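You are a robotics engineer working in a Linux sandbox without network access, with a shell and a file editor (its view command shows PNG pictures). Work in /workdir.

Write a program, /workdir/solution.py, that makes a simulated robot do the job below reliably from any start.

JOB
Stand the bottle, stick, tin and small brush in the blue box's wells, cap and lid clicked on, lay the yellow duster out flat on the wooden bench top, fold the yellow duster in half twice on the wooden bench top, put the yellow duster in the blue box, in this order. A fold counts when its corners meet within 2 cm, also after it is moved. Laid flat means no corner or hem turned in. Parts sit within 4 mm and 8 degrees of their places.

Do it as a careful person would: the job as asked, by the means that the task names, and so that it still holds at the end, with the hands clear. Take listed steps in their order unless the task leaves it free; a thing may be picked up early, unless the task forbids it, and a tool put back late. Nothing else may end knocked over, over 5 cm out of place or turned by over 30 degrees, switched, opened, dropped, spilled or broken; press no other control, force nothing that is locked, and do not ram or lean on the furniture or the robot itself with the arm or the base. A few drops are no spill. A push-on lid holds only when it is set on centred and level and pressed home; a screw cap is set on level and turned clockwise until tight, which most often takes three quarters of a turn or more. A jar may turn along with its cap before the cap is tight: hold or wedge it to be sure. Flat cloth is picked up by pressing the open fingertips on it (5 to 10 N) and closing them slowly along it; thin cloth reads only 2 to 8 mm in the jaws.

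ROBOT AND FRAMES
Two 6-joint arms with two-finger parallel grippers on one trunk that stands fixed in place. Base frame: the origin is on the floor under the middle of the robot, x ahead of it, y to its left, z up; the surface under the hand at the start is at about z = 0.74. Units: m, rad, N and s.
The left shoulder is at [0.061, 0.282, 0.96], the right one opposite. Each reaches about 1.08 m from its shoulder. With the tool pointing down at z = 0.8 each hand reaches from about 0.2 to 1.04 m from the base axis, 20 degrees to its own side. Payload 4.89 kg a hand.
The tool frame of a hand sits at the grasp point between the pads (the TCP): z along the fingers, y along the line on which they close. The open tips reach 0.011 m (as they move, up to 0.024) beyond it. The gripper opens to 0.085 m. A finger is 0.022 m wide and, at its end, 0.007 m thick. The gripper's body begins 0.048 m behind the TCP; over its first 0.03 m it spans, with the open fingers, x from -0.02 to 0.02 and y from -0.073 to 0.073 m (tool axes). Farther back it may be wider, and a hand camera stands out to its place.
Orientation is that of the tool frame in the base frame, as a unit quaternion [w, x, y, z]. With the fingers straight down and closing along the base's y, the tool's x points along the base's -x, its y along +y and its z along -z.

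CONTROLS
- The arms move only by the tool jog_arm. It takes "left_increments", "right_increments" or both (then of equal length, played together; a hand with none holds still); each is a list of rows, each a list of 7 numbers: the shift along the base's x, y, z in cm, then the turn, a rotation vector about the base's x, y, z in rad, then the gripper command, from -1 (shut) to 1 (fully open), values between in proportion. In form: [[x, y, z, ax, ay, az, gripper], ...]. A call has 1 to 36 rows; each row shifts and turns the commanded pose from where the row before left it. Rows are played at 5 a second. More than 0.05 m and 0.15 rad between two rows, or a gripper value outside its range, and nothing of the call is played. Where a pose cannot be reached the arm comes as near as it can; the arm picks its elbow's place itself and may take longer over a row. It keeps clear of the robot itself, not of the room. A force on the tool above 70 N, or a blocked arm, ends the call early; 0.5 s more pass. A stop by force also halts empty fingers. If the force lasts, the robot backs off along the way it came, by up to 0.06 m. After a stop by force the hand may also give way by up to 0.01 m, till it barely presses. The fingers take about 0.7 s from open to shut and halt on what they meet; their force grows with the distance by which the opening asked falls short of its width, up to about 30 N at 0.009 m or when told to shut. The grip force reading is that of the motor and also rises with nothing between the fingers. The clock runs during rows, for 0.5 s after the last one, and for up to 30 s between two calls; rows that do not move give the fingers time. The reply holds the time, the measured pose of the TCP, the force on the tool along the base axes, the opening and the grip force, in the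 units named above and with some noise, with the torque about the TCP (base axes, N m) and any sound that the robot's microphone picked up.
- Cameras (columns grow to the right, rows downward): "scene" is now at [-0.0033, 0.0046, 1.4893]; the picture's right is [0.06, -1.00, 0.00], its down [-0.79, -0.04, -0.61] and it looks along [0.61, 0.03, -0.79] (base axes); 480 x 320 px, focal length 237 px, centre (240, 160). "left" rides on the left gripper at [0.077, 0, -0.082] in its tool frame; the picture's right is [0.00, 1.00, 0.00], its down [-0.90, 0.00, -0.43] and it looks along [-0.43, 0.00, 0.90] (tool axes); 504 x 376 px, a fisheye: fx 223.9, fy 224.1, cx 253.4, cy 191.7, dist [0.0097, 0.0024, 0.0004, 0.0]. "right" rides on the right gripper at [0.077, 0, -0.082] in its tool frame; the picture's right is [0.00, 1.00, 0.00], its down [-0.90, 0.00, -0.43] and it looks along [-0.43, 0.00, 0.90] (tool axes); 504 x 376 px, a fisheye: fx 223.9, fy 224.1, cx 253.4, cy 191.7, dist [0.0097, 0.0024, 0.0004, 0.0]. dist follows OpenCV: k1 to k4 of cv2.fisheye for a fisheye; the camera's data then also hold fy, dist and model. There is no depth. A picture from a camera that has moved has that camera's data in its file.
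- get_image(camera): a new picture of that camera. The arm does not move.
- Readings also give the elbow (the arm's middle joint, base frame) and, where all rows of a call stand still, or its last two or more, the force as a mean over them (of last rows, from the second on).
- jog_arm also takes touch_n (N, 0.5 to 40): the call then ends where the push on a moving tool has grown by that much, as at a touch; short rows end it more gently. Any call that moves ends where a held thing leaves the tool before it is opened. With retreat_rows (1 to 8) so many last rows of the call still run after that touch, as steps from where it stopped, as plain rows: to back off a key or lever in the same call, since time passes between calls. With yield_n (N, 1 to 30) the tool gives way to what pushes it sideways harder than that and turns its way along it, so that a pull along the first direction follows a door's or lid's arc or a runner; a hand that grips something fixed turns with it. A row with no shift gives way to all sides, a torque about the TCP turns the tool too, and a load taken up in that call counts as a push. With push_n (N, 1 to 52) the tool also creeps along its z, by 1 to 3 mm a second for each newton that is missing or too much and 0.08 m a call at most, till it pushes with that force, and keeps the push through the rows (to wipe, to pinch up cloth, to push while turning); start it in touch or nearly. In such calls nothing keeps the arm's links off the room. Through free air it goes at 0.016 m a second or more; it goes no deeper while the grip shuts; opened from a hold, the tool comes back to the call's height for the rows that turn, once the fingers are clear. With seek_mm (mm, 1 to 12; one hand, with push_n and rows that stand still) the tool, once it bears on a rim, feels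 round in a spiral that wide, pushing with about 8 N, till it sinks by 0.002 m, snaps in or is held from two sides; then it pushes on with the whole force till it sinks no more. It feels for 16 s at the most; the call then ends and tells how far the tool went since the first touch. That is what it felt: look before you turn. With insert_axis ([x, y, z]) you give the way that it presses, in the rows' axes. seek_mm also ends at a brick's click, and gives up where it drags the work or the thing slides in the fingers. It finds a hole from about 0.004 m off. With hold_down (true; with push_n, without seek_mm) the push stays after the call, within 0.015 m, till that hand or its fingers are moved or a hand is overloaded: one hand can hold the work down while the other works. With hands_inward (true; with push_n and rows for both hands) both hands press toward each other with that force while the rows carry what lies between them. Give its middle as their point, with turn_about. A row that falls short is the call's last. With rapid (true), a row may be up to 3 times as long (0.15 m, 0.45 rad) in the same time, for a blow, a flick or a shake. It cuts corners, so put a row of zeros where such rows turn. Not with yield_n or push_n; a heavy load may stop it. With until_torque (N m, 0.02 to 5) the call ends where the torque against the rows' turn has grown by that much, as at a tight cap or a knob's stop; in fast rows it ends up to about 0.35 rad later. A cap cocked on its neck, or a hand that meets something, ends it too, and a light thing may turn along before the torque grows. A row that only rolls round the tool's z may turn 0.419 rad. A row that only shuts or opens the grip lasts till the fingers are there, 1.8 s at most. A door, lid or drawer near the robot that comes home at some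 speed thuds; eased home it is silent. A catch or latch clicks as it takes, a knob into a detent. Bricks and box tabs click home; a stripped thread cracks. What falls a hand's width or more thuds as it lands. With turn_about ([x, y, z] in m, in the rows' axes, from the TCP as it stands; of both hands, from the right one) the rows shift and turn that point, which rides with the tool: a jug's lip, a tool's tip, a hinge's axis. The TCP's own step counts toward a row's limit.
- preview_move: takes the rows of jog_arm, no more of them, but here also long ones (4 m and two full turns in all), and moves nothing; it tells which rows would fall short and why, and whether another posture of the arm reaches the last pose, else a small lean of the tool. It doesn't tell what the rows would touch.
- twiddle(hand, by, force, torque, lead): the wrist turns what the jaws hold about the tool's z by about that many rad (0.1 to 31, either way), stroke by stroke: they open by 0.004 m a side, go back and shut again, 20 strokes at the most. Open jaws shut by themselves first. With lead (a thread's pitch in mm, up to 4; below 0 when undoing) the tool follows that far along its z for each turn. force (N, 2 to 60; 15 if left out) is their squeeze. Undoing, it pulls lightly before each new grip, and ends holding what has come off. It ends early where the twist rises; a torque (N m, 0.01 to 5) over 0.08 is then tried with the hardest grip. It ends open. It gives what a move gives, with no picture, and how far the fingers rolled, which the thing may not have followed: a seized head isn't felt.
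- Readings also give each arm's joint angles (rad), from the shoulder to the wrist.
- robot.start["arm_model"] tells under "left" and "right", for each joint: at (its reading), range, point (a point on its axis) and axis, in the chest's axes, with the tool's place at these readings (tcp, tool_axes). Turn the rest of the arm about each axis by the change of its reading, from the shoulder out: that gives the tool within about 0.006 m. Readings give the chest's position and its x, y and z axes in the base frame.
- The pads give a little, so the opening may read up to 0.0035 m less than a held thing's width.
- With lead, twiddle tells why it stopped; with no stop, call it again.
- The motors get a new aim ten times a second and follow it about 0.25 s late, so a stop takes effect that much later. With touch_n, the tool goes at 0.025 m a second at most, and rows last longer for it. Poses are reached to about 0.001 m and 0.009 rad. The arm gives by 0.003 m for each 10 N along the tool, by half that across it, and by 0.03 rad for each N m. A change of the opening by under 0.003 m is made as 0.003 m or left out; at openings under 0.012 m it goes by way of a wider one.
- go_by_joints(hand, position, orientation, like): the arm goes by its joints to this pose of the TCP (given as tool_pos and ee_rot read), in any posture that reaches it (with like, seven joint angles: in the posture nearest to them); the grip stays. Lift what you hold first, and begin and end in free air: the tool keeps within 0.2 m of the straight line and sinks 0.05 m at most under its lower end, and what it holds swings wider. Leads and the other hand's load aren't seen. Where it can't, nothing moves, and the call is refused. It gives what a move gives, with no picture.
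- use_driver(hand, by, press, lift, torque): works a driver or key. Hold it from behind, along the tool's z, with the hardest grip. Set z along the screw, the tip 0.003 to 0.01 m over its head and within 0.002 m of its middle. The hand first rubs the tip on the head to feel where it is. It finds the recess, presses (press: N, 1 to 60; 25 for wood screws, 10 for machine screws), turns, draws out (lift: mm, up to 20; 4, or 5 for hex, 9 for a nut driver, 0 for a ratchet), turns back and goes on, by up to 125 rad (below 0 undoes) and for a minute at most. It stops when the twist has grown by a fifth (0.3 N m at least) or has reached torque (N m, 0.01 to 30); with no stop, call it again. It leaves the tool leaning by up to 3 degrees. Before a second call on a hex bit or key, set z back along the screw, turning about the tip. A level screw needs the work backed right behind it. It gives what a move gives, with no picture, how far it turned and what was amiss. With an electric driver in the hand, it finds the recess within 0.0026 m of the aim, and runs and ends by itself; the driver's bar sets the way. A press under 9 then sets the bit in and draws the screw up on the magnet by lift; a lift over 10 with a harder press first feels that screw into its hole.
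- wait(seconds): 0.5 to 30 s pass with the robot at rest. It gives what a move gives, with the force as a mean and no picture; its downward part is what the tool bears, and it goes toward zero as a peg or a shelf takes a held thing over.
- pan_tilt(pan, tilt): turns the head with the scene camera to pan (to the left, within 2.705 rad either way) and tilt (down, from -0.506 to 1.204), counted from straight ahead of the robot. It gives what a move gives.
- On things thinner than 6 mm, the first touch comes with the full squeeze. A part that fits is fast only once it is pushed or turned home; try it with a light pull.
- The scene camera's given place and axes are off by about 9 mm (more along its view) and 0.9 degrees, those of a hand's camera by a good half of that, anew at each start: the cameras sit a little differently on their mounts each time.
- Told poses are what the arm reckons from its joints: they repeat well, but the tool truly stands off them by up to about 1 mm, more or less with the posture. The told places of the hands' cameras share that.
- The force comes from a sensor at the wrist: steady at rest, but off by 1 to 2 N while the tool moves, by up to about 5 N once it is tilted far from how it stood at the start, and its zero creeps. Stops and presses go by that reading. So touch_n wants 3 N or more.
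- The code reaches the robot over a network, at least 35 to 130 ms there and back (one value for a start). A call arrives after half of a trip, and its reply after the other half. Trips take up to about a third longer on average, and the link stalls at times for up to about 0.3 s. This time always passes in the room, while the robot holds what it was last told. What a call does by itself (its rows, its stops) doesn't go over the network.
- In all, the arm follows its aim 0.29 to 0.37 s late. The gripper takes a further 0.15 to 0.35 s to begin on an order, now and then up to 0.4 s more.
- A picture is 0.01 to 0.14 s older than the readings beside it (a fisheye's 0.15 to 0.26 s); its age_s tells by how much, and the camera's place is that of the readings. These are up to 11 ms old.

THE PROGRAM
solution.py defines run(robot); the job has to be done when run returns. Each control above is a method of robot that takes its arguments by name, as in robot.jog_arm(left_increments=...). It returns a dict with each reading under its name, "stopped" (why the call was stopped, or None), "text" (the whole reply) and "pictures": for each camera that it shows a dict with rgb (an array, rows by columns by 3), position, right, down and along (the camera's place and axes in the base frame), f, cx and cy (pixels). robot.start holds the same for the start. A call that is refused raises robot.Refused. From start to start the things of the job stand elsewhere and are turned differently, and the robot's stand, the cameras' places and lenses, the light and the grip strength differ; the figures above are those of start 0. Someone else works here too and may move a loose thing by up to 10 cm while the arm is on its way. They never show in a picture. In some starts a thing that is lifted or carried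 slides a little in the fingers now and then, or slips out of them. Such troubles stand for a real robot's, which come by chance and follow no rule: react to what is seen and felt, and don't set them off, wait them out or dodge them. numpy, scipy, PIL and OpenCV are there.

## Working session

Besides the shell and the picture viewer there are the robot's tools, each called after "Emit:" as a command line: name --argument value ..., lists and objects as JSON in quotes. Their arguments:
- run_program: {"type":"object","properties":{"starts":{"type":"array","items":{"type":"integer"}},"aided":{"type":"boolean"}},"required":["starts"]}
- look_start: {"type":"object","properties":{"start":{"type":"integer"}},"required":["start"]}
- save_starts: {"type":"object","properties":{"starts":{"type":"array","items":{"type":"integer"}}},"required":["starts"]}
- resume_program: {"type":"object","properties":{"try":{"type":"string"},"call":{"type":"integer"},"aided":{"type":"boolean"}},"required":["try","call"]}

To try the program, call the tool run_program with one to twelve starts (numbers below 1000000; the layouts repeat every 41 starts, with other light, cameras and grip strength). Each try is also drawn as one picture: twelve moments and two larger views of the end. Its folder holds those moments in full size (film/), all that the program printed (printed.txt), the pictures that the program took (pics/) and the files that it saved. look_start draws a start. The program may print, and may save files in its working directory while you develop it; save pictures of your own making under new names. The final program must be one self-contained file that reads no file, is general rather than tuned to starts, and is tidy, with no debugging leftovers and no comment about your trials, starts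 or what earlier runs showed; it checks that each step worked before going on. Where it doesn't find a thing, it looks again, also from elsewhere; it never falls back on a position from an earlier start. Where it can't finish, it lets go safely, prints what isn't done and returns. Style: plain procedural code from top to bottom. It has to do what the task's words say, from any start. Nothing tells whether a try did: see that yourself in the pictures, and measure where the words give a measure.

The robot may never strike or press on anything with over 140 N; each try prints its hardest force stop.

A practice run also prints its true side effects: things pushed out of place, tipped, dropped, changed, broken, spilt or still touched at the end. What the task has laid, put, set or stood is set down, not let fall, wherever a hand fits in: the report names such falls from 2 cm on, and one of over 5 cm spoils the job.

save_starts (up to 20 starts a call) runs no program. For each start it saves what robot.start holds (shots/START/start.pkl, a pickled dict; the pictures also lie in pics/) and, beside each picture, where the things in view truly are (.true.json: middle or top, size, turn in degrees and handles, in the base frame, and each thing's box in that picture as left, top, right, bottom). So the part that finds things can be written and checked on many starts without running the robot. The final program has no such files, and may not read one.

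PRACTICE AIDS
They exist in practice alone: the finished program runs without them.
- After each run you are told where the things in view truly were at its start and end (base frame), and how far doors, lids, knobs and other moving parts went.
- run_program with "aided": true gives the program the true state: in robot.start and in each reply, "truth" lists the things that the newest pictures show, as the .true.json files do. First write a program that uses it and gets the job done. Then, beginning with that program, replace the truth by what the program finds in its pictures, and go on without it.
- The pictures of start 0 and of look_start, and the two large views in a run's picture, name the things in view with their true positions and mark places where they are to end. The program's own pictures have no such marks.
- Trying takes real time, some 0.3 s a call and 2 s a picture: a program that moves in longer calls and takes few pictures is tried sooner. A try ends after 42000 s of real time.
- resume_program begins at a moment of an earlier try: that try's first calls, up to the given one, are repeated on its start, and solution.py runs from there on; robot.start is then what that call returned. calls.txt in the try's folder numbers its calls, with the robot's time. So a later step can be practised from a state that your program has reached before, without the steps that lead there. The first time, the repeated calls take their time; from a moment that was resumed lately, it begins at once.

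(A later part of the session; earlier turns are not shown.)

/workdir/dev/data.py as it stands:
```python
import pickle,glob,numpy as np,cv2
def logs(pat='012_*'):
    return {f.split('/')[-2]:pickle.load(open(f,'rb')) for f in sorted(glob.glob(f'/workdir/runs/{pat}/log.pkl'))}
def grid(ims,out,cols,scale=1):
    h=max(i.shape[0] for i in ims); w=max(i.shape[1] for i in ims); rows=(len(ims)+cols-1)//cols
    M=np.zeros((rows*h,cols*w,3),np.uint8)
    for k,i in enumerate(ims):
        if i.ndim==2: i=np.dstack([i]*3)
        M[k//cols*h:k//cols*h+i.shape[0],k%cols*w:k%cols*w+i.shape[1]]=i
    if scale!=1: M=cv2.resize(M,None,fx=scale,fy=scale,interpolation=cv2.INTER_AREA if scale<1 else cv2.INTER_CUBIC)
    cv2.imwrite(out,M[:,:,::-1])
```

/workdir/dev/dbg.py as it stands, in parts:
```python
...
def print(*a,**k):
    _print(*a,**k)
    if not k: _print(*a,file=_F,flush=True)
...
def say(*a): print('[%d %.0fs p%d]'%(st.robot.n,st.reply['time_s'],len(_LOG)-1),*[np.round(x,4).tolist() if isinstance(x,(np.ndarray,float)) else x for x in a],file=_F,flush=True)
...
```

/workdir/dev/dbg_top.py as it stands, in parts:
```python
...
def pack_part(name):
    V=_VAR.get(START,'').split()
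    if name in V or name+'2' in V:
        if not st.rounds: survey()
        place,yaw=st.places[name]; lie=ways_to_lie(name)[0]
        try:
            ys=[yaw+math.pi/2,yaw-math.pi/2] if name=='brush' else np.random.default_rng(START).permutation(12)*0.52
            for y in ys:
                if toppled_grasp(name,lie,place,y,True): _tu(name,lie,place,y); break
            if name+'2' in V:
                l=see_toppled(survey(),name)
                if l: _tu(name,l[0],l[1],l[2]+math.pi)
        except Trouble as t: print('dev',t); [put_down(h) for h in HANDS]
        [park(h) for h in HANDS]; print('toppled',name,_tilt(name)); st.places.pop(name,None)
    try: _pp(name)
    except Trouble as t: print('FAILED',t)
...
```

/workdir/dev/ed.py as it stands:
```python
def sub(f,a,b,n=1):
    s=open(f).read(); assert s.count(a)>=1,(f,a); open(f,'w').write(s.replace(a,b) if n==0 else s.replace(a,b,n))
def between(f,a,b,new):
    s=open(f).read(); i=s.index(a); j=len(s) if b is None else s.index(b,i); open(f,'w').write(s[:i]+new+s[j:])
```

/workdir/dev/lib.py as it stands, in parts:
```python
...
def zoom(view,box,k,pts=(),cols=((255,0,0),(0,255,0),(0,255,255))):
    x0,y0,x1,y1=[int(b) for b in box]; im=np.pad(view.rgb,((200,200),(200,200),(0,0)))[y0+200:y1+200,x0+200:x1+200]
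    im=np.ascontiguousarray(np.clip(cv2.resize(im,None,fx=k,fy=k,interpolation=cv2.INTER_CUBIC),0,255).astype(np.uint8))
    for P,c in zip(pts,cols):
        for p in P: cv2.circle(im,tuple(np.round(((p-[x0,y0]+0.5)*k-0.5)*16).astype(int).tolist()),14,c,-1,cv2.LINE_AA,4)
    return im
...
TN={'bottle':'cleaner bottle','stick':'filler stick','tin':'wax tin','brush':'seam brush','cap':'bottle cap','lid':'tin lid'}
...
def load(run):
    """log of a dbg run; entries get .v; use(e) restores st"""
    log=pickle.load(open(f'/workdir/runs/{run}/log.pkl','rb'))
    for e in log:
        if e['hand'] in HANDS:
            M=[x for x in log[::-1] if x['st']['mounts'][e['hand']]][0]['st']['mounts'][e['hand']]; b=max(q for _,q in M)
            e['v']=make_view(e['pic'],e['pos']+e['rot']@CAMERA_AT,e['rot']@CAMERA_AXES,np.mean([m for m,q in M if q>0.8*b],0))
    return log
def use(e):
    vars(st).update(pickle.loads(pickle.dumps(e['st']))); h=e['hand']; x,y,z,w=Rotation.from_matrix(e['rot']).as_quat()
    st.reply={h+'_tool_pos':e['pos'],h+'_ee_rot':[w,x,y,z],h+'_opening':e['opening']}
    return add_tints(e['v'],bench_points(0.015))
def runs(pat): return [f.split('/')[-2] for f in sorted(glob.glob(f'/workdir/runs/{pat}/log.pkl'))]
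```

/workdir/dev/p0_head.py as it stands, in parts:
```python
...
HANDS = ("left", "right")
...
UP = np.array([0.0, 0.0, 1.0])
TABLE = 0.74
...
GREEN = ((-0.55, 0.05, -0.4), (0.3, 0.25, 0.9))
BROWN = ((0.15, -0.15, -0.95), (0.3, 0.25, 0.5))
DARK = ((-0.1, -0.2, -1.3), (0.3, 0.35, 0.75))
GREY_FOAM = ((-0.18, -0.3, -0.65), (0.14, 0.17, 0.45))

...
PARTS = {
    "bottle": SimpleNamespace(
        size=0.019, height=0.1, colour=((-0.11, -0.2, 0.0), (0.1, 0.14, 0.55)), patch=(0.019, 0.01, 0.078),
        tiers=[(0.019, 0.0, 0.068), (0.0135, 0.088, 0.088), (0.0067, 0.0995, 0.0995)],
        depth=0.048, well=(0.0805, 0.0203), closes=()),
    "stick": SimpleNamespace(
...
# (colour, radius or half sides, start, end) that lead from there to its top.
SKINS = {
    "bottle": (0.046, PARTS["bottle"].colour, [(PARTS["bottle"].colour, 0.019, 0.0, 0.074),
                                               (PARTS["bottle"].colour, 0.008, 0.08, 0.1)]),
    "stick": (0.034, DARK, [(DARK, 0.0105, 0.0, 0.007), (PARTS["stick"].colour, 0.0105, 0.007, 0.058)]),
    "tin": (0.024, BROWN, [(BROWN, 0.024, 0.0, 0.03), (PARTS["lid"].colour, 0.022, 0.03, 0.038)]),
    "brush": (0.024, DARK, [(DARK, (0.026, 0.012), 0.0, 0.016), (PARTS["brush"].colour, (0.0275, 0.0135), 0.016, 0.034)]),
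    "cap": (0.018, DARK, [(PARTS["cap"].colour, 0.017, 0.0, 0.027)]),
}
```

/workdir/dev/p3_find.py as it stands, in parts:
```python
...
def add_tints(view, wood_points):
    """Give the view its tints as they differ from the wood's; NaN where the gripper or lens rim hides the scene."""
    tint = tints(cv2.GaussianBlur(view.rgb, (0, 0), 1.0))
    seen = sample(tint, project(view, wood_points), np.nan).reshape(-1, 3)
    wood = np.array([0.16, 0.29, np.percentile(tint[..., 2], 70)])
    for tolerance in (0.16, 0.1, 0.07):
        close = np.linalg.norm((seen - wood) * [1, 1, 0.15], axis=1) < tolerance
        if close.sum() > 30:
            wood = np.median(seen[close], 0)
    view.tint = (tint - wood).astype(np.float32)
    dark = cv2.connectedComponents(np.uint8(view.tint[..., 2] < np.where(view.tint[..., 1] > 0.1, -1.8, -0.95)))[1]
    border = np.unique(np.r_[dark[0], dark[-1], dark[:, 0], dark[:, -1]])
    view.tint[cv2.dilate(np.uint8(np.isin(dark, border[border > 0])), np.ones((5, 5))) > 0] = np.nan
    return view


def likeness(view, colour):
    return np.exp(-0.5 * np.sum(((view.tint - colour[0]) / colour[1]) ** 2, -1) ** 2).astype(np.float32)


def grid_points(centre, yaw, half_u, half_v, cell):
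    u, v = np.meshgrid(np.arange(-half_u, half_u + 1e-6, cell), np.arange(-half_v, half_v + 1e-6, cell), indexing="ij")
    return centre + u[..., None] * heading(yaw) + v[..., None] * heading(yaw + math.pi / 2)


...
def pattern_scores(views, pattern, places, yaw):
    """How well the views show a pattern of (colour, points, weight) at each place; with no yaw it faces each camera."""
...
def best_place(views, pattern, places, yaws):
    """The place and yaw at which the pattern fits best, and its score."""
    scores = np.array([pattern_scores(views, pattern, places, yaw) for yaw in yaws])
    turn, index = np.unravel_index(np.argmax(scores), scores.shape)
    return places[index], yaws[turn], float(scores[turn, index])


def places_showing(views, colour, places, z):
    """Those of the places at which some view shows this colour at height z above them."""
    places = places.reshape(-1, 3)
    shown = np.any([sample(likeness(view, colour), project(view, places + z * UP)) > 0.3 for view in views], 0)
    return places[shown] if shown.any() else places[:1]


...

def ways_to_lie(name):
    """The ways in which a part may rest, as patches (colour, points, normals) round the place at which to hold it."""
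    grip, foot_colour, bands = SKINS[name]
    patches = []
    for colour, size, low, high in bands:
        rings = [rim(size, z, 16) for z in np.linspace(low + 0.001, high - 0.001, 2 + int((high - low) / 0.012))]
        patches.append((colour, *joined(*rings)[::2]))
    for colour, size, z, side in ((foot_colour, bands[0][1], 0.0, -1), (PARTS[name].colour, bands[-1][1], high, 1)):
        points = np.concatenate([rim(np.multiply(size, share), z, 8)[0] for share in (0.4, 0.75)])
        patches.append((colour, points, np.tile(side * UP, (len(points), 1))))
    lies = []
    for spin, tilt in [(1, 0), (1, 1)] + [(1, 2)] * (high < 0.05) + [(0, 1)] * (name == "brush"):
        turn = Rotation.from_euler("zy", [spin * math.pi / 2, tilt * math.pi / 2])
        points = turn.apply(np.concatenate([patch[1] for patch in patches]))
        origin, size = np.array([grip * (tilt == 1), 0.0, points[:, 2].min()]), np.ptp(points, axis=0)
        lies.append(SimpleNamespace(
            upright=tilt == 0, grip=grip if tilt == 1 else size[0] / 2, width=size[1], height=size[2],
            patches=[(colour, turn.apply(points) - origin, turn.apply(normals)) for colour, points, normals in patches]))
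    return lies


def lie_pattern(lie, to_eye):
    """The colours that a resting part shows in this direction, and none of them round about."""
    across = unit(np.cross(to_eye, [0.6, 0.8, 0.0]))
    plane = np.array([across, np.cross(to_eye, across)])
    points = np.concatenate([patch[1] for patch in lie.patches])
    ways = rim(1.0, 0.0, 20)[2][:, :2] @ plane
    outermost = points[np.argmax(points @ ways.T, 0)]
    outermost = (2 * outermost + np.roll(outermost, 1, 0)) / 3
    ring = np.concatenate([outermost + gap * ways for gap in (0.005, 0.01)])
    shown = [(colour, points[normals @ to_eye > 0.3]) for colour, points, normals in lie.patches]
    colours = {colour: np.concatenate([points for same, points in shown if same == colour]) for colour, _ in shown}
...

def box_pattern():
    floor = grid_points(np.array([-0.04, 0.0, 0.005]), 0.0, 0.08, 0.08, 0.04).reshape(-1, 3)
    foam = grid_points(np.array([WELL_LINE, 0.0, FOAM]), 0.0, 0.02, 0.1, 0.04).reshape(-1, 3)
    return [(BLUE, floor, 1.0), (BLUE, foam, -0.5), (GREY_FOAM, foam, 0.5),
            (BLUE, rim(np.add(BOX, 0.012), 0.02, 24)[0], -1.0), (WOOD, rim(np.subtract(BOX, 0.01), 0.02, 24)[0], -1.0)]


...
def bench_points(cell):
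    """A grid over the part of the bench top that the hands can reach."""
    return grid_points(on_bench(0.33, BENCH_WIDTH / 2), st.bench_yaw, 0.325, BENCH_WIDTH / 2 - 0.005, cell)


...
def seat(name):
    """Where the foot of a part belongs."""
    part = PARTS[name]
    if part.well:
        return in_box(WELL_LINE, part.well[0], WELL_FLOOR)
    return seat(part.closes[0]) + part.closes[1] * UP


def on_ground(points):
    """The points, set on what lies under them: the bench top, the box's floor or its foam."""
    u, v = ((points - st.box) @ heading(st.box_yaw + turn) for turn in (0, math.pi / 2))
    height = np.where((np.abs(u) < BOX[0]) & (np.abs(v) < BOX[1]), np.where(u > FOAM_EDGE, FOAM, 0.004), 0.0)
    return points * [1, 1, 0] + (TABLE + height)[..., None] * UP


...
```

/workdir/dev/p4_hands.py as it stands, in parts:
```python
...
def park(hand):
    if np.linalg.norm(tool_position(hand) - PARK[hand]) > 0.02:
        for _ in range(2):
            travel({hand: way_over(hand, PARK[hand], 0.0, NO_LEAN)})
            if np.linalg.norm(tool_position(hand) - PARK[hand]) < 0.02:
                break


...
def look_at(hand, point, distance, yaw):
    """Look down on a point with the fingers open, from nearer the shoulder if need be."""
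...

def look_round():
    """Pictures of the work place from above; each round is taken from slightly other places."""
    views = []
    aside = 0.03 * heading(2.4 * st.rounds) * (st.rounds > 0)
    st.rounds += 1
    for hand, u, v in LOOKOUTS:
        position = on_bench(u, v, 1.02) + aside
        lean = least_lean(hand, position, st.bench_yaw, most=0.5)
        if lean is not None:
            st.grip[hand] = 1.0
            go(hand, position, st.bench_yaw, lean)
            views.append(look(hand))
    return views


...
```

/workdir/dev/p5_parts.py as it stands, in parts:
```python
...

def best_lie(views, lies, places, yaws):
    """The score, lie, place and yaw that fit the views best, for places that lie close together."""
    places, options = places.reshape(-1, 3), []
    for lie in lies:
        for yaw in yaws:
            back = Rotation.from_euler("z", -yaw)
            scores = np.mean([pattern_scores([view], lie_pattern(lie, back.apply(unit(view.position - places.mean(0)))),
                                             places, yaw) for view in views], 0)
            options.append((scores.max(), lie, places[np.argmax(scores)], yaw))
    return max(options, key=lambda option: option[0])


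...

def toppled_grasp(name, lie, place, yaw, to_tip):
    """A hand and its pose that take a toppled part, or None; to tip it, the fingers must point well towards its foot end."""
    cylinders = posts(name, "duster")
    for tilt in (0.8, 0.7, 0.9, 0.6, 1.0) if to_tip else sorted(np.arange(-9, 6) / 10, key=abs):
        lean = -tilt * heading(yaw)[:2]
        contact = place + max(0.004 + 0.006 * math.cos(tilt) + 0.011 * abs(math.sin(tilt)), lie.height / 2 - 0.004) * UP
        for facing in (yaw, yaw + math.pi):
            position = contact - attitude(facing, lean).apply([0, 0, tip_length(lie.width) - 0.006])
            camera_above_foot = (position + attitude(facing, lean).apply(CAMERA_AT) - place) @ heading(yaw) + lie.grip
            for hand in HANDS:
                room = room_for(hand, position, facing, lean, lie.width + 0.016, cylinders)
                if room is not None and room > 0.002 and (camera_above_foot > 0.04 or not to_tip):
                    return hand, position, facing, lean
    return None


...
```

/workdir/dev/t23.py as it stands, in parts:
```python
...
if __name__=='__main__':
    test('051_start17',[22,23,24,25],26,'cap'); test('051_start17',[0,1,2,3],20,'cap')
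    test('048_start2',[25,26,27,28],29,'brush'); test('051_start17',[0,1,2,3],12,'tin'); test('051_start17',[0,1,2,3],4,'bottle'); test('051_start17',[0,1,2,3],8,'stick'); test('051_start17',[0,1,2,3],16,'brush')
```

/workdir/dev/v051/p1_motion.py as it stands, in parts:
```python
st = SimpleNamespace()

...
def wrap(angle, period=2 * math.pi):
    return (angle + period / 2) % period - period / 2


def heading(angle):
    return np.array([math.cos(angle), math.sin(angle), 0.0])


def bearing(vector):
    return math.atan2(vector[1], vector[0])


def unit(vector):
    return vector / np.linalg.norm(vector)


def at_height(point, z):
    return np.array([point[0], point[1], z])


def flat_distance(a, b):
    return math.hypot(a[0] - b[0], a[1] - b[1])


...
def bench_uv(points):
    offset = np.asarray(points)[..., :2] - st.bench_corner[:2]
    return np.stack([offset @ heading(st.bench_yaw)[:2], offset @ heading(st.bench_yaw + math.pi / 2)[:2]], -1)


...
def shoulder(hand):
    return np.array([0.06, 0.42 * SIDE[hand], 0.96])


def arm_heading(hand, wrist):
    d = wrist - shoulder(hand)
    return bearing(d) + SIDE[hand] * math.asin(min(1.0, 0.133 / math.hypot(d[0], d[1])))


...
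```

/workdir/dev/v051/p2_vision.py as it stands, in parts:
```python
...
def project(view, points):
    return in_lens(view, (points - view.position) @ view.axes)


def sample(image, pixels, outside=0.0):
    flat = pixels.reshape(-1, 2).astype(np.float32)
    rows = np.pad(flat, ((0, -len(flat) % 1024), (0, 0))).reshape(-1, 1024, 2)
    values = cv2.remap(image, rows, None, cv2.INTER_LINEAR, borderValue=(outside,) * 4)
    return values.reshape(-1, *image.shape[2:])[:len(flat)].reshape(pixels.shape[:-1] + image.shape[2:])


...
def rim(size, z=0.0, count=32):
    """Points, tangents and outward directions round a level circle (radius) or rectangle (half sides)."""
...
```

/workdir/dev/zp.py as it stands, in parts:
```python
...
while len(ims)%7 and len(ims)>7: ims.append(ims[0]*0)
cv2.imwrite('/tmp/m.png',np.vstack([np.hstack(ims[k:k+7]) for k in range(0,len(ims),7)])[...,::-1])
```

```bash
cd /workdir/dev; cat > t28.py <<'E'
# dataset of close views of parts (toppled or not) from run 052
from lib import *
import re
D=[]
for r in runs('052*')+runs('051_start17'):
    log=load(r); last={}
    for i,e in enumerate(log):
        if e['hand'] not in HANDS: continue
        for name in SKINS:
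            t=e['truth'].get(TN[name])
            if not t or TN[name] not in e['fresh'] or not t.get('tilt'): continue
            c=np.array(t['centre'])
            if 'see_toppled' in e['tag'] and np.linalg.norm(e['pos'][:2]-c[:2])<0.13 and name not in e['st']['done']:
                if name in last and np.linalg.norm(last[name]-c)<0.006: continue
                last[name]=c
                sv=[k for k in range(i-1,max(i-6,-1),-1) if 'look_round' in log[k]['tag']]
                D.append(dict(run=r,i=i,name=name,e=e,t=t,survey=[log[k] for k in sv]))
pickle.dump(D,open('/tmp/top.pkl','wb'))
print(len(D)); print(D[0]['t'])
from collections import Counter; print(Counter((d['name'],round(d['t']['tilt']/90)) for d in D))
ims=[]
for k,d in enumerate(D):
    v=use(d['e']); p=project(v,np.array(d['t']['centre'])); R=42 if d['name']!='bottle' else 70
    im=cv2.resize(zoom(v,(p[0]-R,p[1]-R,p[0]-R+2*R,p[1]-R+2*R),2),(120,120),interpolation=cv2.INTER_AREA)
    cv2.putText(im,'%d %s'%(k,d['run'][9:]),(2,11),0,0.38,(255,0,0)); ims.append(im)
while len(ims)%10: ims.append(ims[0]*0)
cv2.imwrite('/tmp/m.png',np.vstack([np.hstack(ims[k:k+10]) for k in range(0,len(ims),10)])[...,::-1])
E
rm -f /tmp/m.png; python3 t28.py
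```

```text
57
{'name': 'cleaner bottle', 'centre': [0.854, -0.216, 0.759], 'size': [0.038, 0.038, 0.1], 'yaw': -166.0, 'tilt': 90, 'foot_top_z': [0.732, 0.785]}
Counter({('tin', 1): 16, ('cap', 1): 16, ('brush', 1): 9, ('bottle', 1): 5, ('tin', 2): 5, ('stick', 1): 4, ('cap', 2): 2})
```

View /tmp/m.png

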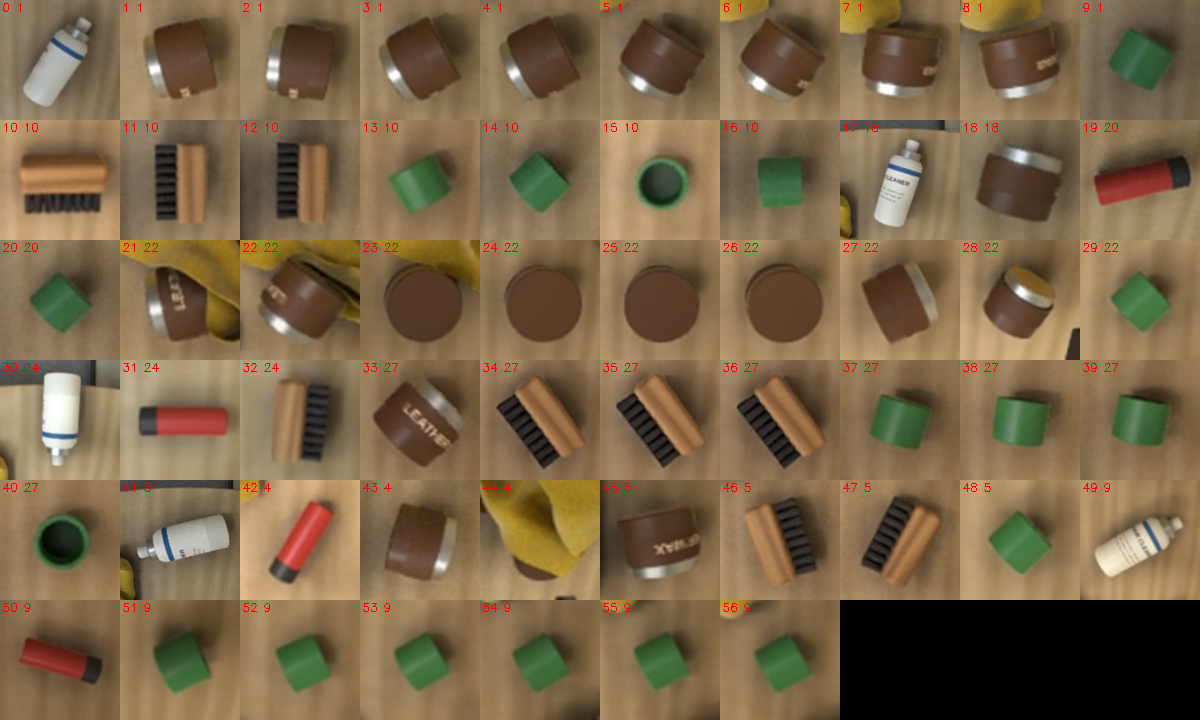

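```bash
cd /workdir/dev; sed -n 18,26p ../runs/052_start20/calls.txt | cut -c1-330; cat > t29.py <<'E'
from lib import *
from collections import defaultdict
D=pickle.load(open('/tmp/top.pkl','rb')); S=defaultdict(list)
for k,d in enumerate(D):
    if k in (21,22,44): continue
    v=use(d['e']); t=d['t']; c=np.array(t['centre']); n=d['name']; H=PARTS[n].height
    g=lambda P: sample(v.tint,project(v,np.array(P)),np.nan).reshape(-1,3)
    S['bg'].append(g(at_height(c,TABLE)+rim(0.04 if n!='bottle' else 0.065)[0]))
    if t['tilt']>150: S[n+' bottom'].append(g(c+H/2*UP+rim(0.008)[0])); continue
    a=heading(math.radians(t['yaw']+90)); r=c[2]-TABLE; b=np.cross(UP,a)
    def band(z0,z1,R,s): return g([c+s*a*(z-H/2)+((R*math.cos(q))*UP+R*math.sin(q)*b if n!='brush' else r*UP+0.022*q*b) for z in np.linspace(z0,z1,5) for q in np.linspace(-0.9,0.9,7)])
    B={'bottle':[(0.005,0.065,0.019),(0.086,0.098,0.0067)],'stick':[(0.002,0.007,0.0105),(0.016,0.054,0.0105)],'tin':[(0.003,0.026,0.024),(0.032,0.036,0.021)],'brush':[(0.003,0.013,0),(0.02,0.031,0)],'cap':[(0.003,0.024,0.017)]}[n]
    s=1
    if n in('stick','tin','brush'): s=max((1,-1),key=lambda s:np.nanmedian(band(*B[1],s)[:,2])-np.nanmedian(band(*B[0],s)[:,2])+(n=='stick')*(np.nanmedian(band(*B[1],s)[:,0])-np.nanmedian(band(*B[0],s)[:,0])))
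    if n=='bottle': s=max((1,-1),key=lambda s:-np.nanmedian(band(0.003,0.012,0.019,s)[:,1])-np.nanpercentile(band(0.003,0.012,0.019,s)[:,1],85))
    d['axis']=bearing(s*a)
    for j,bb in enumerate(B): S['%s %d'%(n,j)].append(band(*bb,s))
pickle.dump(D,open('/tmp/top.pkl','wb'))
for k,L in S.items():
    A=np.concatenate(L); print('%-14s'%k,len(L),'nan %.2f'%np.isnan(A[:,0]).mean(),*[np.nanpercentile(A[:,j],[5,25,50,75,95]) for j in range(3)])
E
python3 t29.py
```

```text
18 51.9 s jog_arm
19 52.9 s jog_arm
20 53.0 s get_image
21 54.1 s jog_arm
22 57.7 s jog_arm
23 60.4 s jog_arm
24 61.8 s jog_arm
25 64.5 s jog_arm
26 70.1 s jog_arm
bg             54 nan 0.00 [-0.02 -0.01  0.01  0.02  0.04] [-0.07 -0.04 -0.02  0.01  0.05] [-0.44 -0.28 -0.16 -0.08  0.02]
bottle 0       5 nan 0.00 [-0.48 -0.15 -0.13 -0.12 -0.1 ] [-0.58 -0.25 -0.23 -0.2  -0.14] [-0.48  0.06  0.3   0.39  0.46]
bottle 1       5 nan 0.00 [-0.14 -0.13 -0.12 -0.1  -0.07] [-0.25 -0.22 -0.2  -0.17 -0.11] [-0.3  -0.1   0.1   0.24  0.35]
tin 0          14 nan 0.00 [0.03 0.12 0.16 0.19 0.22] [-0.14 -0.06  0.02  0.07  0.15] [-1.04 -0.86 -0.75 -0.62 -0.35]
tin 1          14 nan 0.00 [-0.16 -0.14 -0.09 -0.05 -0.01] [-0.3  -0.26 -0.16 -0.1  -0.  ] [-0.43 -0.26 -0.14  0.06  0.5 ]
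cap 0          16 nan 0.00 [-0.69 -0.66 -0.62 -0.57 -0.45] [0.04 0.13 0.17 0.2  0.24] [-0.76 -0.59 -0.49 -0.42 -0.23]
brush 0        9 nan 0.00 [-0.1  -0.09 -0.07 -0.04  0.09] [-0.27 -0.25 -0.23 -0.15  0.01] [-1.65 -1.49 -1.37 -1.22 -0.92]
brush 1        9 nan 0.00 [0.09 0.12 0.13 0.15 0.16] [0.05 0.09 0.11 0.13 0.16] [-0.4  -0.31 -0.25 -0.18 -0.11]
cap bottom     2 nan 0.00 [-0.64 -0.47 -0.44 -0.4  -0.33] [-0.17 -0.13 -0.05  0.03  0.26] [-2.21 -1.63 -1.24 -0.98 -0.72]
stick 0        4 nan 0.00 [-0.15 -0.12 -0.08 -0.06 -0.02] [-0.27 -0.24 -0.17 -0.11 -0.06] [-1.19 -1.   -0.79 -0.56 -0.38]
stick 1        4 nan 0.00 [0.2  0.62 0.74 0.81 0.84] [-0.23 -0.18 -0.14 -0.09 -0.04] [-0.83 -0.67 -0.5  -0.39 -0.18]
tin bottom     4 nan 0.00 [0.15 0.15 0.16 0.16 0.17] [-0.02 -0.01  0.    0.01  0.02] [-0.81 -0.8  -0.79 -0.78 -0.77]
```

```bash
cd /workdir/dev; cat > /tmp/e.py <<'E'
from ed import *
sub('p0_head.py','BROWN = ((0.15, -0.15, -0.95), (0.3, 0.25, 0.5))\nDARK = ((-0.1, -0.2, -1.3), (0.3, 0.35, 0.75))\n',
'BROWN = ((0.17, -0.02, -0.85), (0.16, 0.27, 0.55))\nDARK = ((-0.1, -0.23, -1.25), (0.16, 0.25, 0.85))\nHOLLOW = ((-0.45, -0.05, -1.6), (0.35, 0.35, 0.85))\nMETAL = ((-0.14, -0.23, 0.0), (0.13, 0.2, 0.7))\n')
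between('p0_head.py','SKINS = {','st = Simple','''SKINS = {
    "bottle": (0.046, METAL, [(METAL, 0.019, 0.0, 0.076), (METAL, 0.0135, 0.076, 0.088), (METAL, 0.0067, 0.088, 0.1)]),
    "stick": (0.034, DARK, [(DARK, 0.0105, 0.0, 0.011), (PARTS["stick"].colour, 0.0105, 0.011, 0.058)]),
    "tin": (0.021, BROWN, [(BROWN, 0.024, 0.0, 0.03), (METAL, 0.0215, 0.03, 0.038)]),
    "brush": (0.024, DARK, [(DARK, (0.026, 0.012), 0.0, 0.016), (PARTS["brush"].colour, (0.0275, 0.0135), 0.016, 0.034)]),
    "cap": (0.018, HOLLOW, [(PARTS["cap"].colour, 0.017, 0.0, 0.027)]),
}

''')
between('p3_find.py','def ways_to_lie','def box_pattern','''def ways_to_lie(name):
    """The ways in which a part may rest: points of its skin, round the place at which to hold it, and their colours."""
    grip, foot_colour, bands = SKINS[name]
    rings = [(colour, size, z) for colour, size, low, high in bands for z in np.arange(low + 0.0007, high, 0.0014)]
    for end, (colour, size, z) in ((foot_colour, rings[0]), (PARTS[name].colour, rings[-1])):
        rings += [(end if share < 0.82 else colour, np.multiply(size, share), z) for share in np.arange(0.05, 1.0, 0.07)]
    skin = np.concatenate([rim(size, z, 72)[0] for _, size, z in rings])
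    colours = {colour: np.repeat([ring[0] == colour for ring in rings], 72) for colour, _, _ in rings}
    lies = []
    for spin, tilt in [(1, 0), (1, 1)] + [(1, 2)] * (PARTS[name].height < 0.05) + [(0, 1)] * (name == "brush"):
        points = Rotation.from_euler("zy", [spin * math.pi / 2, tilt * math.pi / 2]).apply(skin)
        size = np.ptp(points, axis=0)
        lies.append(SimpleNamespace(upright=tilt == 0, grip=grip if tilt == 1 else size[0] / 2, width=size[1], height=size[2],
                                    points=points - [grip * (tilt == 1), 0.0, points[:, 2].min()], colours=colours))
    return lies


def lie_pattern(lie, to_eye, cell):
    """The colours that a resting part shows in this direction, weighted by their areas, and none of them round about."""
    across = unit(np.cross(to_eye, [0.6, 0.8, 0.0]))
    plane = np.array([across, np.cross(to_eye, across)])
    order = np.argsort(lie.points @ -to_eye)
    shown = order[np.unique(np.round(lie.points[order] @ plane.T / cell) @ [1, 1000], return_index=True)[1]]
    ways = rim(1.0, 0.0, 20)[2][:, :2] @ plane
    outermost = lie.points[np.argmax(lie.points @ ways.T, 0)]
    ring = np.concatenate([(2 * outermost + np.roll(outermost, 1, 0)) / 3 + gap * ways for gap in (0.004, 0.008)])
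    areas = [(colour, lie.points[shown[has[shown]]]) for colour, has in lie.colours.items() if has[shown].any()]
    return [(colour, points, sign * len(inside) * cell ** 2) for colour, inside in areas for points, sign in ((inside, 1.0), (ring, -0.7))]


''')
between('p5_parts.py','def best_lie','def toppled_grasp','''def best_lie(views, lies, places, yaws, cell=0.003):
    """The lie, place and yaw that explain most of what the views show, and the share of the part's skin that they do show."""
    places, options = places.reshape(-1, 3), []
    for lie in lies:
        for yaw in yaws:
            back = Rotation.from_euler("z", -yaw)
            patterns = [lie_pattern(lie, back.apply(unit(view.position - places.mean(0))), cell) for view in views]
            shown = sum(pattern_scores([view], pattern, places, yaw) for view, pattern in zip(views, patterns))
            area = sum(max(weight, 0) for pattern in patterns for _, _, weight in pattern)
            options.append((shown.max() - 0.35 * area, lie, places[np.argmax(shown)], yaw, shown.max() / area))
    return max(options, key=lambda option: option[0])[1:]


''')
E
PYTHONPATH=. python3 /tmp/e.py
python3 - <<'E'
import re
s=open('/workdir/dev/p3_find.py').read()
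s=s.replace('''def likeness(view, colour):
    return np.exp(-0.5 * np.sum(((view.tint - colour[0]) / colour[1]) ** 2, -1) ** 2).astype(np.float32)
''','''def likeness(view, colour):
    if colour not in view.likeness:
        view.likeness[colour] = np.float32(np.exp(-0.5 * np.sum(((view.tint - colour[0]) / colour[1]) ** 2, -1) ** 2))
    return view.likeness[colour]
''').replace('''    view.tint = (tint - wood).astype(np.float32)
''','''    view.tint, view.likeness = np.float32(tint - wood), {}
''')
open('/workdir/dev/p3_find.py','w').write(s)
E
cat > t30.py <<'E'
from lib import *
import time
D=pickle.load(open('/tmp/top.pkl','rb')); ims=[]; rng=np.random.default_rng(0); t0=time.time()
for k,d in enumerate(D):
    v=use(d['e']); t=d['t']; c=np.array(t['centre']); n=d['name']; lies=ways_to_lie(n); yaws=np.arange(24)*math.pi/12
    lie,p,y,sc=best_lie([v],lies,grid_points(at_height(c,TABLE)+[*rng.normal(0,0.005,2),0],0,0.033,0.033,0.003),yaws)
    lie,p,y,sc=best_lie([v],[lie],grid_points(p,0,0.004,0.004,0.001),y+np.linspace(-0.25,0.25,11),0.002)
    mid=p+(lie.points.max(0)+lie.points.min(0))[0]/2*heading(y); j=lies.index(lie)
    print(k,n,t['tilt'],'->',j,'%.2f'%sc,(1000*(mid-c)[:2]).round(),'' if 'axis' not in d else round(math.degrees(wrap(y-d['axis'],math.pi if n=='cap' else 2*math.pi))),end=' | ' if k%3<2 else '\n')
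print(time.time()-t0)
E
python3 t30.py
```

```text
Traceback (most recent call last):
  File "/tmp/e.py", line 4, in <module>
    between('p0_head.py','SKINS = {','st = Simple','''SKINS = {
    ~~~~~~~^^^^^^^^^^^^^^^^^^^^^^^^^^^^^^^^^^^^^^^^^^^^^^^^^^^^
  File "/workdir/dev/ed.py", line 4, in between
    s=open(f).read(); i=s.index(a); j=len(s) if b is None else s.index(b,i); open(f,'w').write(s[:i]+new+s[j:])
                                                               ~~~~~~~^^^^^
ValueError: substring not found
Traceback (most recent call last):
  File "/workdir/dev/t30.py", line 7, in <module>
    lie,p,y,sc=best_lie([v],[lie],grid_points(p,0,0.004,0.004,0.001),y+np.linspace(-0.25,0.25,11),0.002)
                                  ~~~~~~~~~~~^^^^^^^^^^^^^^^^^^^^^^^
  File "/workdir/dev/p3_find.py", line 35, in grid_points
    return centre + u[..., None] * heading(yaw) + v[..., None] * heading(yaw + math.pi / 2)
           ~~~~~~~^~~~~~~~~~~~~~~~~~~~~~~~~~~~~
TypeError: unsupported operand type(s) for +: 'types.SimpleNamespace' and 'float'
```

```bash
cd /workdir/dev; tail -5 p0_head.py; python3 - <<'E'
s=open('/tmp/e.py').read()
i=s.index("sub('p0_head.py','BROWN"); j=s.index("between('p0_head.py'")
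s=s[:i]+s[j:]; s=s.replace("'SKINS = {','st = Simple'","'SKINS = {',None").replace("0.0, 0.027)]),\n}\n\n'''","0.0, 0.027)]),\n}\n'''")
open('/tmp/e.py','w').write(s)
E
PYTHONPATH=. python3 /tmp/e.py; head -4 p1_motion.py; python3 t30.py
```

```text
    "tin": (0.024, BROWN, [(BROWN, 0.024, 0.0, 0.03), (PARTS["lid"].colour, 0.022, 0.03, 0.038)]),
    "brush": (0.024, DARK, [(DARK, (0.026, 0.012), 0.0, 0.016), (PARTS["brush"].colour, (0.0275, 0.0135), 0.016, 0.034)]),
    "cap": (0.018, DARK, [(PARTS["cap"].colour, 0.017, 0.0, 0.027)]),
}

st = SimpleNamespace()


class Trouble(Exception):
0 bottle 90 -> 1 0.63 [-1. -1.] 1 | 1 tin 90 -> 1 0.58 [-2.  1.] -5 | 2 tin 90 -> 1 0.57 [-2.  2.] 2
3 tin 90 -> 1 0.59 [-1. -1.] 1 | 4 tin 90 -> 1 0.59 [-2.  0.] -3 | 5 tin 90 -> 1 0.57 [-0. -0.] -5
6 tin 90 -> 1 0.56 [-1. -0.] -1 | 7 tin 90 -> 1 0.55 [0. 2.] 13 | 8 tin 90 -> 1 0.54 [-0.  0.] 1
9 cap 90 -> 1 0.74 [-2.  1.] 1 | 10 brush 90 -> 1 0.57 [ 2. -0.] 1 | 11 brush 90 -> 1 0.64 [ 1. -2.] 0
12 brush 90 -> 1 0.64 [ 0. -1.] -3 | 13 cap 90 -> 1 0.72 [-0. -1.] 1 | 14 cap 90 -> 1 0.72 [-0. -1.] 2
15 cap 180 -> 2 0.60 [ 1. -0.]  | 16 cap 90 -> 1 0.71 [-1. -1.] -1 | 17 bottle 90 -> 1 0.65 [-1. -2.] -1
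18 tin 90 -> 1 0.55 [-0.  1.] -1 | 19 stick 90 -> 1 0.62 [-1.  1.] -2 | 20 cap 90 -> 1 0.73 [ 0. -0.] -1
21 tin 91 -> 1 0.39 [-1. -2.]  | 22 tin 93 -> 1 0.54 [ 0. -2.]  | 23 tin 180 -> 2 0.65 [ 0. -1.] 
24 tin 180 -> 2 0.64 [0. 1.]  | 25 tin 180 -> 2 0.67 [-0.  1.]  | 26 tin 180 -> 2 0.67 [-1.  1.] 
27 tin 90 -> 1 0.60 [-1.  1.] -2 | 28 tin 90 -> 1 0.39 [-2. -0.] -1 | 29 cap 90 -> 1 0.74 [ 0. -0.] 1
30 bottle 90 -> 1 0.50 [-0. -1.] -1 | 31 stick 90 -> 1 0.66 [0. 0.] 0 | 32 brush 90 -> 1 0.63 [1. 0.] 1
33 tin 90 -> 1 0.47 [-1. -0.] -3 | 34 brush 90 -> 1 0.64 [ 1. -1.] -1 | 35 brush 90 -> 1 0.65 [ 0. -0.] -1
36 brush 90 -> 1 0.63 [ 1. -1.] -1 | 37 cap 90 -> 1 0.72 [-1. -1.] -1 | 38 cap 90 -> 1 0.73 [-1. -0.] -1
39 cap 90 -> 1 0.73 [-1.  0.] 0 | 40 cap 180 -> 2 0.62 [-0. -0.]  | 41 bottle 90 -> 1 0.64 [-0. -0.] 0
42 stick 90 -> 1 0.65 [-0. -0.] -1 | 43 tin 90 -> 1 0.52 [ 0. -0.] 0 | 44 tin 180 -> 1 0.09 [-39. -27.] 
45 tin 90 -> 1 0.55 [ 0. -0.] -1 | 46 brush 90 -> 1 0.63 [-0.  0.] 0 | 47 brush 90 -> 1 0.61 [-0. -2.] 3
48 cap 90 -> 1 0.73 [-0. -1.] 2 | 49 bottle 90 -> 1 0.61 [ 1. -1.] 1 | 50 stick 90 -> 1 0.67 [-0.  0.] 2
51 cap 90 -> 1 0.68 [1. 0.] 1 | 52 cap 90 -> 1 0.73 [2. 0.] 1 | 53 cap 90 -> 1 0.73 [1. 1.] -1
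54 cap 90 -> 1 0.73 [ 1. -1.] -2 | 55 cap 90 -> 1 0.73 [1. 0.] 0 | 56 cap 90 -> 1 0.73 [ 1. -1.] 0
81.67466688156128
```

```bash
cd /workdir/dev; echo >> p0_head.py; cat > /tmp/e.py <<'E'
from ed import *
between('p5_parts.py','def see_toppled','def toppled_grasp','''def likeliest_place(views, name, lies):
    """Where the views show most of the part's colours, leaving out the other parts' places and the last false ones."""
    places, found = on_ground(bench_points(0.006).reshape(-1, 3)), []
    for taken in st.not_toppled[name][-2:] + [seat(other) for other in st.done]:
        places = places[np.hypot(*(places - taken)[:, :2].T) > 0.026]
    for lie in lies[1:]:
        pattern = lie_pattern(lie, UP, 0.006)
        colour = max(pattern, key=lambda item: item[2])[0]
        place, _, shown = best_place(views, pattern, places_showing(views, colour, places, 0.8 * lie.height),
                                     np.arange(12) * math.pi / 6)
        found.append((shown / sum(max(weight, 0) for _, _, weight in pattern), place))
    share, place = max(found, key=lambda option: option[0])
    return place if share > 0.15 else None


def see_lie(views, name):
    """Look closely for a part that may have toppled: its lie, where to hold it and the yaw from its foot end to there."""
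    lies, yaws = ways_to_lie(name), np.arange(24) * math.pi / 12
    near = likeliest_place(views, name, lies)
    if near is None:
        return None
    hand = min(HANDS, key=lambda hand: flat_distance(shoulder(hand), near))
    park(HANDS[hand == "left"])
    close = [look_at(hand, near + 0.02 * heading(st.bench_yaw), 0.15, st.bench_yaw)]
    lie, place, yaw, share = best_lie(close, lies, on_ground(grid_points(near, 0.0, 0.036, 0.036, 0.003)), yaws)
    if name == "cap" and lie is lies[1]:
        facing = arm_heading(hand, place) + wrap(yaw - arm_heading(hand, place), math.pi)
        close.append(look_at(hand, place - 0.055 * heading(facing), 0.1, facing))
        lie, place, yaw, share = best_lie(close, [lie], grid_points(place, 0.0, 0.012, 0.012, 0.002), [yaw, yaw + math.pi])
    lie, place, yaw, share = best_lie(close, [lie], grid_points(place, 0.0, 0.004, 0.004, 0.001),
                                      yaw + np.linspace(-0.25, 0.25, 11), 0.002)
    if share < 0.36:
        st.not_toppled[name].append(near)
        return None
    return lie, place, yaw


''')
E
PYTHONPATH=. python3 /tmp/e.py; cat > t31.py <<'E'
from lib import *
import re
from multiprocessing import Pool
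def one(r):
    log=load(r); out=[]; seen=set()
    for l in open(f'/workdir/runs/{r}/say.txt'):
        m=re.match(r'\[\d+ \d+s p(\d+)\] see_toppled (\w+)',l)
        if not m: continue
        i,n=int(m[1]),m[2]; close=log[i] if 'see_toppled' in log[i]['tag'] else None
        j=i-(close is not None); sv=[]
        while 'look_round' in log[j]['tag'] and len(sv)<4: sv.insert(0,log[j]); j-=1
        t=log[i]['truth'][TN[n]]; c=np.array(t['centre']); key=(n,*np.round(c/0.01),close is not None and tuple(np.round(close['pos']/0.05)))
        if key in seen or not sv: continue
        seen.add(key); V=[use(e) for e in sv]; st.not_toppled={n:[]}; lies=ways_to_lie(n)
        p=likeliest_place(V,n,lies); s='%s p%d %s t%d search %s'%(r[9:],i,n,t['tilt'],'None' if p is None else '%.0f'%(1000*flat_distance(p,c)))
        bad=p is None or flat_distance(p,c)>0.03
        if close:
            v=use(close); z=close['rot'][:,2]; near=close['pos']+z*(close['pos'][2]-TABLE)/-z[2]-0.05*heading(st.bench_yaw)
            lie,p,y,sc=best_lie([v],lies,on_ground(grid_points(near,0,0.036,0.036,0.003)),np.arange(24)*math.pi/12)
            lie,p,y,sc=best_lie([v],[lie],grid_points(p,0,0.004,0.004,0.001),y+np.linspace(-0.25,0.25,11),0.002)
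            d=flat_distance(p,c); k=[x is lie for x in lies].index(True); s+=' close lie %d %.2f d %.0f'%(k,sc,1000*d)
            want=round(t['tilt']/90); bad|=(d<0.02 and (k%3 or (k==3))!=want and not (k==3 and want==1)) or (d>0.02) or sc<0.45
        out.append((bad,s))
    return out
with Pool(8) as P: R=sum(P.map(one,runs('052*')),[])
print(len(R)); [print(s) for b,s in R if b]
E
nproc; time python3 t31.py
```

```text
2
Still running in the background as job /tmp/bash_jobs.1000/3cc37ad0a0db (pid 12363).Traceback (most recent call last):
  File "/tmp/e.py", line 2, in <module>
    between('p5_parts.py','def see_toppled','def toppled_grasp','''def likeliest_place(views, name, lies):
    ~~~~~~~^^^^^^^^^^^^^^^^^^^^^^^^^^^^^^^^^^^^^^^^^^^^^^^^^^^^^^^^^^^^^^^^^^^^^^^^^^^^^^^^^^^^^^^^^^^^^^^
        """Where the views show most of the part's colours, leaving out the other parts' places and the last false ones."""
        ^^^^^^^^^^^^^^^^^^^^^^^^^^^^^^^^^^^^^^^^^^^^^^^^^^^^^^^^^^^^^^^^^^^^^^^^^^^^^^^^^^^^^^^^^^^^^^^^^^^^^^^^^^^^^^^^^^^
    ...<34 lines>...
    
    
    ''')
    ^^^^
  File "/workdir/dev/ed.py", line 4, in between
    s=open(f).read(); i=s.index(a); j=len(s) if b is None else s.index(b,i); open(f,'w').write(s[:i]+new+s[j:])
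                        ~~~~~~~^^^
ValueError: substring not found
```

```bash
kill -- -$(cat /tmp/bash_jobs.1000/3cc37ad0a0db/pid); cd /workdir/dev; free -g | head -2; python3 - <<'E'
s=open('/tmp/e.py').read().replace("'def see_toppled','def toppled_grasp'","'def toppled_grasp','def toppled_grasp'"); open('/tmp/e.py','w').write(s)
s=open('t31.py').read().replace("with Pool(8) as P: R=sum(P.map(one,runs('052*')),[])\nprint(len(R)); [print(s) for b,s in R if b]","for r in runs('052*')[int(sys.argv[1])::2]:\n    R=one(r); print(r,len(R)); [print(s,flush=True) for b,s in R if b]"); open('t31.py','w').write(s)
E
PYTHONPATH=. python3 /tmp/e.py; ls -la ../runs/052_start5/log.pkl; (timeout 560 python3 t31.py 0 > /tmp/o0 2>&1 &  timeout 560 python3 t31.py 1 > /tmp/o1 2>&1; wait); cat /tmp/o0 /tmp/o1
```

```text
               total        used        free      shared  buff/cache   available
Mem:               3           0           3           0           0           3
-rw-r--r-- 1 agent agent 174709467 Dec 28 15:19 ../runs/052_start5/log.pkl
052_start1 13
1 p9 bottle t90 search 360 close lie 1 0.63 d 5
1 p15 bottle t0 search 360 close lie 0 0.55 d 180
052_start18 6
18 p47 tin t0 search 32 close lie 0 0.44 d 1
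052_start20 8
20 p17 stick t0 search 12 close lie 1 0.49 d 18
20 p31 brush t0 search 2 close lie 2 0.36 d 249
20 p55 brush t0 search 2 close lie 2 0.39 d 358
052_start24 9
24 p9 bottle t90 search 582 close lie 1 0.50 d 5
24 p147 brush t0 search 2 close lie 3 0.20 d 252
052_start3 4
3 p15 bottle t0 search 718 close lie 0 0.51 d 1
3 p33 brush t0 search 2 close lie 2 0.30 d 215
3 p42 brush t0 search 5 close lie 3 0.11 d 232
052_start5 10
5 p74 brush t0 search 3 close lie 2 0.32 d 374
5 p83 brush t0 search 83 close lie 3 0.09 d 259
5 p99 brush t0 search 84 close lie 3 0.08 d 354
5 p108 brush t0 search 90 close lie 3 0.07 d 236
052_start10 12
10 p21 brush t90 search 10 close lie 2 0.36 d 360
10 p26 brush t90 search 10 close lie 2 0.33 d 420
10 p46 brush t90 search 10 close lie 3 0.14 d 502
10 p53 brush t90 search 11 close lie 2 0.34 d 323
10 p67 brush t90 search 175 close lie 1 0.64 d 6
10 p81 brush t90 search 168 close lie 1 0.63 d 7
052_start2 12
2 p27 brush t0 search 4 close lie 3 0.12 d 305
2 p35 brush t0 search 102 close lie 2 0.32 d 123
2 p40 brush t0 search 97 close lie 3 0.14 d 303
2 p50 brush t0 search 102 close lie 3 0.12 d 360
2 p63 brush t0 search 102 close lie 3 0.07 d 252
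2 p79 brush t0 search 95 close lie 2 0.31 d 122
2 p84 brush t0 search 102 close lie 3 0.08 d 254
2 p97 cap t91 search 301 close lie 1 0.01 d 295
2 p103 cap t91 search 303 close lie 1 0.56 d 306
2 p108 cap t91 search 297 close lie 1 0.01 d 215
2 p138 cap t91 search 296 close lie 2 0.04 d 219
052_start22 11
22 p17 tin t91 search 3 close lie 1 0.40 d 4
22 p21 tin t92 search 2 close lie 1 0.38 d 3
22 p69 tin t90 search 30 close lie 1 0.60 d 3
052_start27 11
27 p88 brush t0 search 308 close lie 3 0.14 d 326
27 p95 brush t0 search 5 close lie 3 0.08 d 237
27 p111 cap t180 search 573 close lie 2 0.63 d 1
27 p171 cap t180 search 567 close lie 1 0.56 d 574
052_start4 6
4 p97 tin t90 search 3 close lie 1 0.18 d 136
4 p139 cap t60 search 303 close lie 1 0.01 d 128
4 p165 cap t60 search 306 close lie 1 0.01 d 124
052_start9 8
```

```bash
cd /workdir/dev; cat > t32.py <<'E'
# cache of (name, truth, survey views, close view) cases from 052
from lib import *
import re
C=[]
for r in runs('052*')+runs('051_start17'):
    log=load(r); seen=set()
    for l in open(f'/workdir/runs/{r}/say.txt'):
        m=re.match(r'\[\d+ \d+s p(\d+)\] see_toppled (\w+)',l)
        if not m: continue
        i,n=int(m[1]),m[2]; close=log[i] if 'see_toppled' in log[i]['tag'] else None
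        j=i-(close is not None); sv=[]
        while 'look_round' in log[j]['tag'] and len(sv)<4: sv.insert(0,log[j]); j-=1
        t=log[i]['truth'][TN[n]]; c=np.array(t['centre']); key=(n,*np.round(c/0.02),round(t['tilt']/45),close is not None and tuple(np.round(close['pos']/0.1)))
        if key in seen or not sv: continue
        seen.add(key)
        def slim(e):
            e=dict(e); v=SimpleNamespace(**vars(e['v'])); v.rgb=v.rgb.astype(np.uint8); e['v']=v; e.pop('pic'); return e
        C.append(dict(run=r[9:],i=i,n=n,t=t,sv=[slim(e) for e in sv],close=close and slim(close)))
pickle.dump(C,open('/tmp/cases.pkl','wb')); print(len(C))
E
python3 t32.py; cat > t33.py <<'E'
from lib import *
C=pickle.load(open('/tmp/cases.pkl','rb')); ims=[]
def U(e):
    e=dict(e); e['v']=SimpleNamespace(**vars(e['v'])); e['v'].rgb=np.float32(e['v'].rgb); return use(e)
for c in C:
    if (c['run'],c['i']) in [('1',9),('24',9),('3',15),('27',111),('10',67),('5',83),('2',35),('27',88),('2',97),('18',47)]:
        V=[U(e) for e in c['sv']]; st.not_toppled={c['n']:[]}; p=likeliest_place(V,c['n'],ways_to_lie(c['n']))
        for q in (p,np.array(c['t']['centre'])):
            v=min(V,key=lambda v:np.linalg.norm(project(v,q)-[250,130])); x=project(v,q); im=zoom(v,(x[0]-40,x[1]-40,x[0]-40+80,x[1]-40+80),1.5); im=cv2.resize(im,(120,120))
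            cv2.putText(im,'%s %s %s'%(c['run'],c['n'],np.round(bench_uv(q)*100).astype(int)),(2,11),0,0.33,(255,0,0)); ims.append(im)
while len(ims)%10: ims.append(ims[0]*0)
cv2.imwrite('/tmp/m.png',np.vstack([np.hstack(ims[k:k+10]) for k in range(0,len(ims),10)])[...,::-1])
E
rm -f /tmp/m.png; timeout 500 python3 t33.py
```

```text
93
```

View /tmp/m.png

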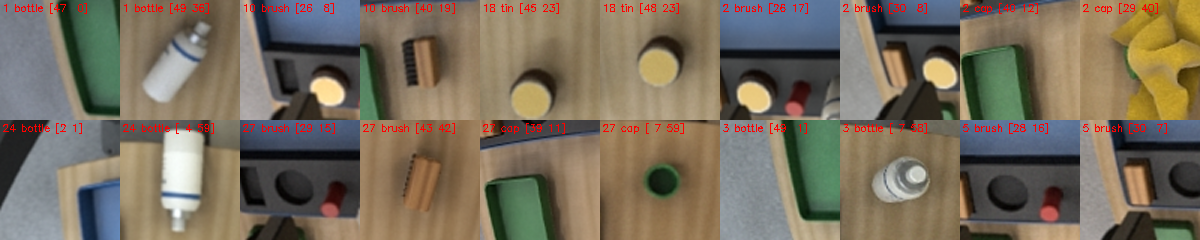

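```bash
cd /workdir/dev; cat > /tmp/t.py <<'E'
from lib import *
log=load('052_start20'); ims=[]
for i in range(4,9):
    e=log[i]; t=e['truth']['cleaner bottle']; print(i,e['call'],e['tag'],e['hand'],e.get('pos'),e.get('opening'),t['centre'],t['tilt'], e['st']['places'].get('bottle'))
    if i<6: ims.append(e['pic']['rgb'][:320,:480])
cv2.imwrite('/tmp/m.png',np.hstack(ims)[...,::-1])
E
cp /tmp/t.py tmp.py; rm -f /tmp/m.png; python3 tmp.py; head -8 ../runs/052_start20/say.txt | cut -c1-250
```

```text
4 17 take/pack_part/pack_part left [0.65 0.21 0.91] 0.0504 [0.653, 0.211, 0.79] 0 (array([0.65, 0.21, 0.74]), 0.0)
5 20 take/pack_part/pack_part left [0.65 0.21 0.88] 0.0504 [0.653, 0.211, 0.79] 0 (array([0.65, 0.21, 0.74]), 5.130340596792848e-12)
6 40 _tilt/pack_part scene None None [0.653, 0.211, 0.79] 0 (array([0.65, 0.21, 0.74]), 4.044520274248953e-11)
7 43 look_round/survey/pack_part right [ 0.79 -0.15  1.02] 0.0852 [0.653, 0.211, 0.79] 0 (array([0.65, 0.21, 0.74]), 4.044520274248953e-11)
8 47 look_round/survey/pack_part left [0.93 0.11 1.02] 0.0852 [0.653, 0.211, 0.79] 0 (array([0.65, 0.21, 0.74]), 4.044520274248953e-11)
start 20 variant stick brush cap
  [23] STOP stopped in row 1 (left hand): the held thing left the tool; the commanded pose is now the 
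bottle: it slipped out of the fingers
  [24] STOP stopped in row 4 (left hand): the held thing left the tool; the commanded pose is now the 
FAILED it slipped out of the fingers
toppled stick 90
stick: the stick was not found
[56 140s p11] best_lie 0.5048 False 34 21 21
```

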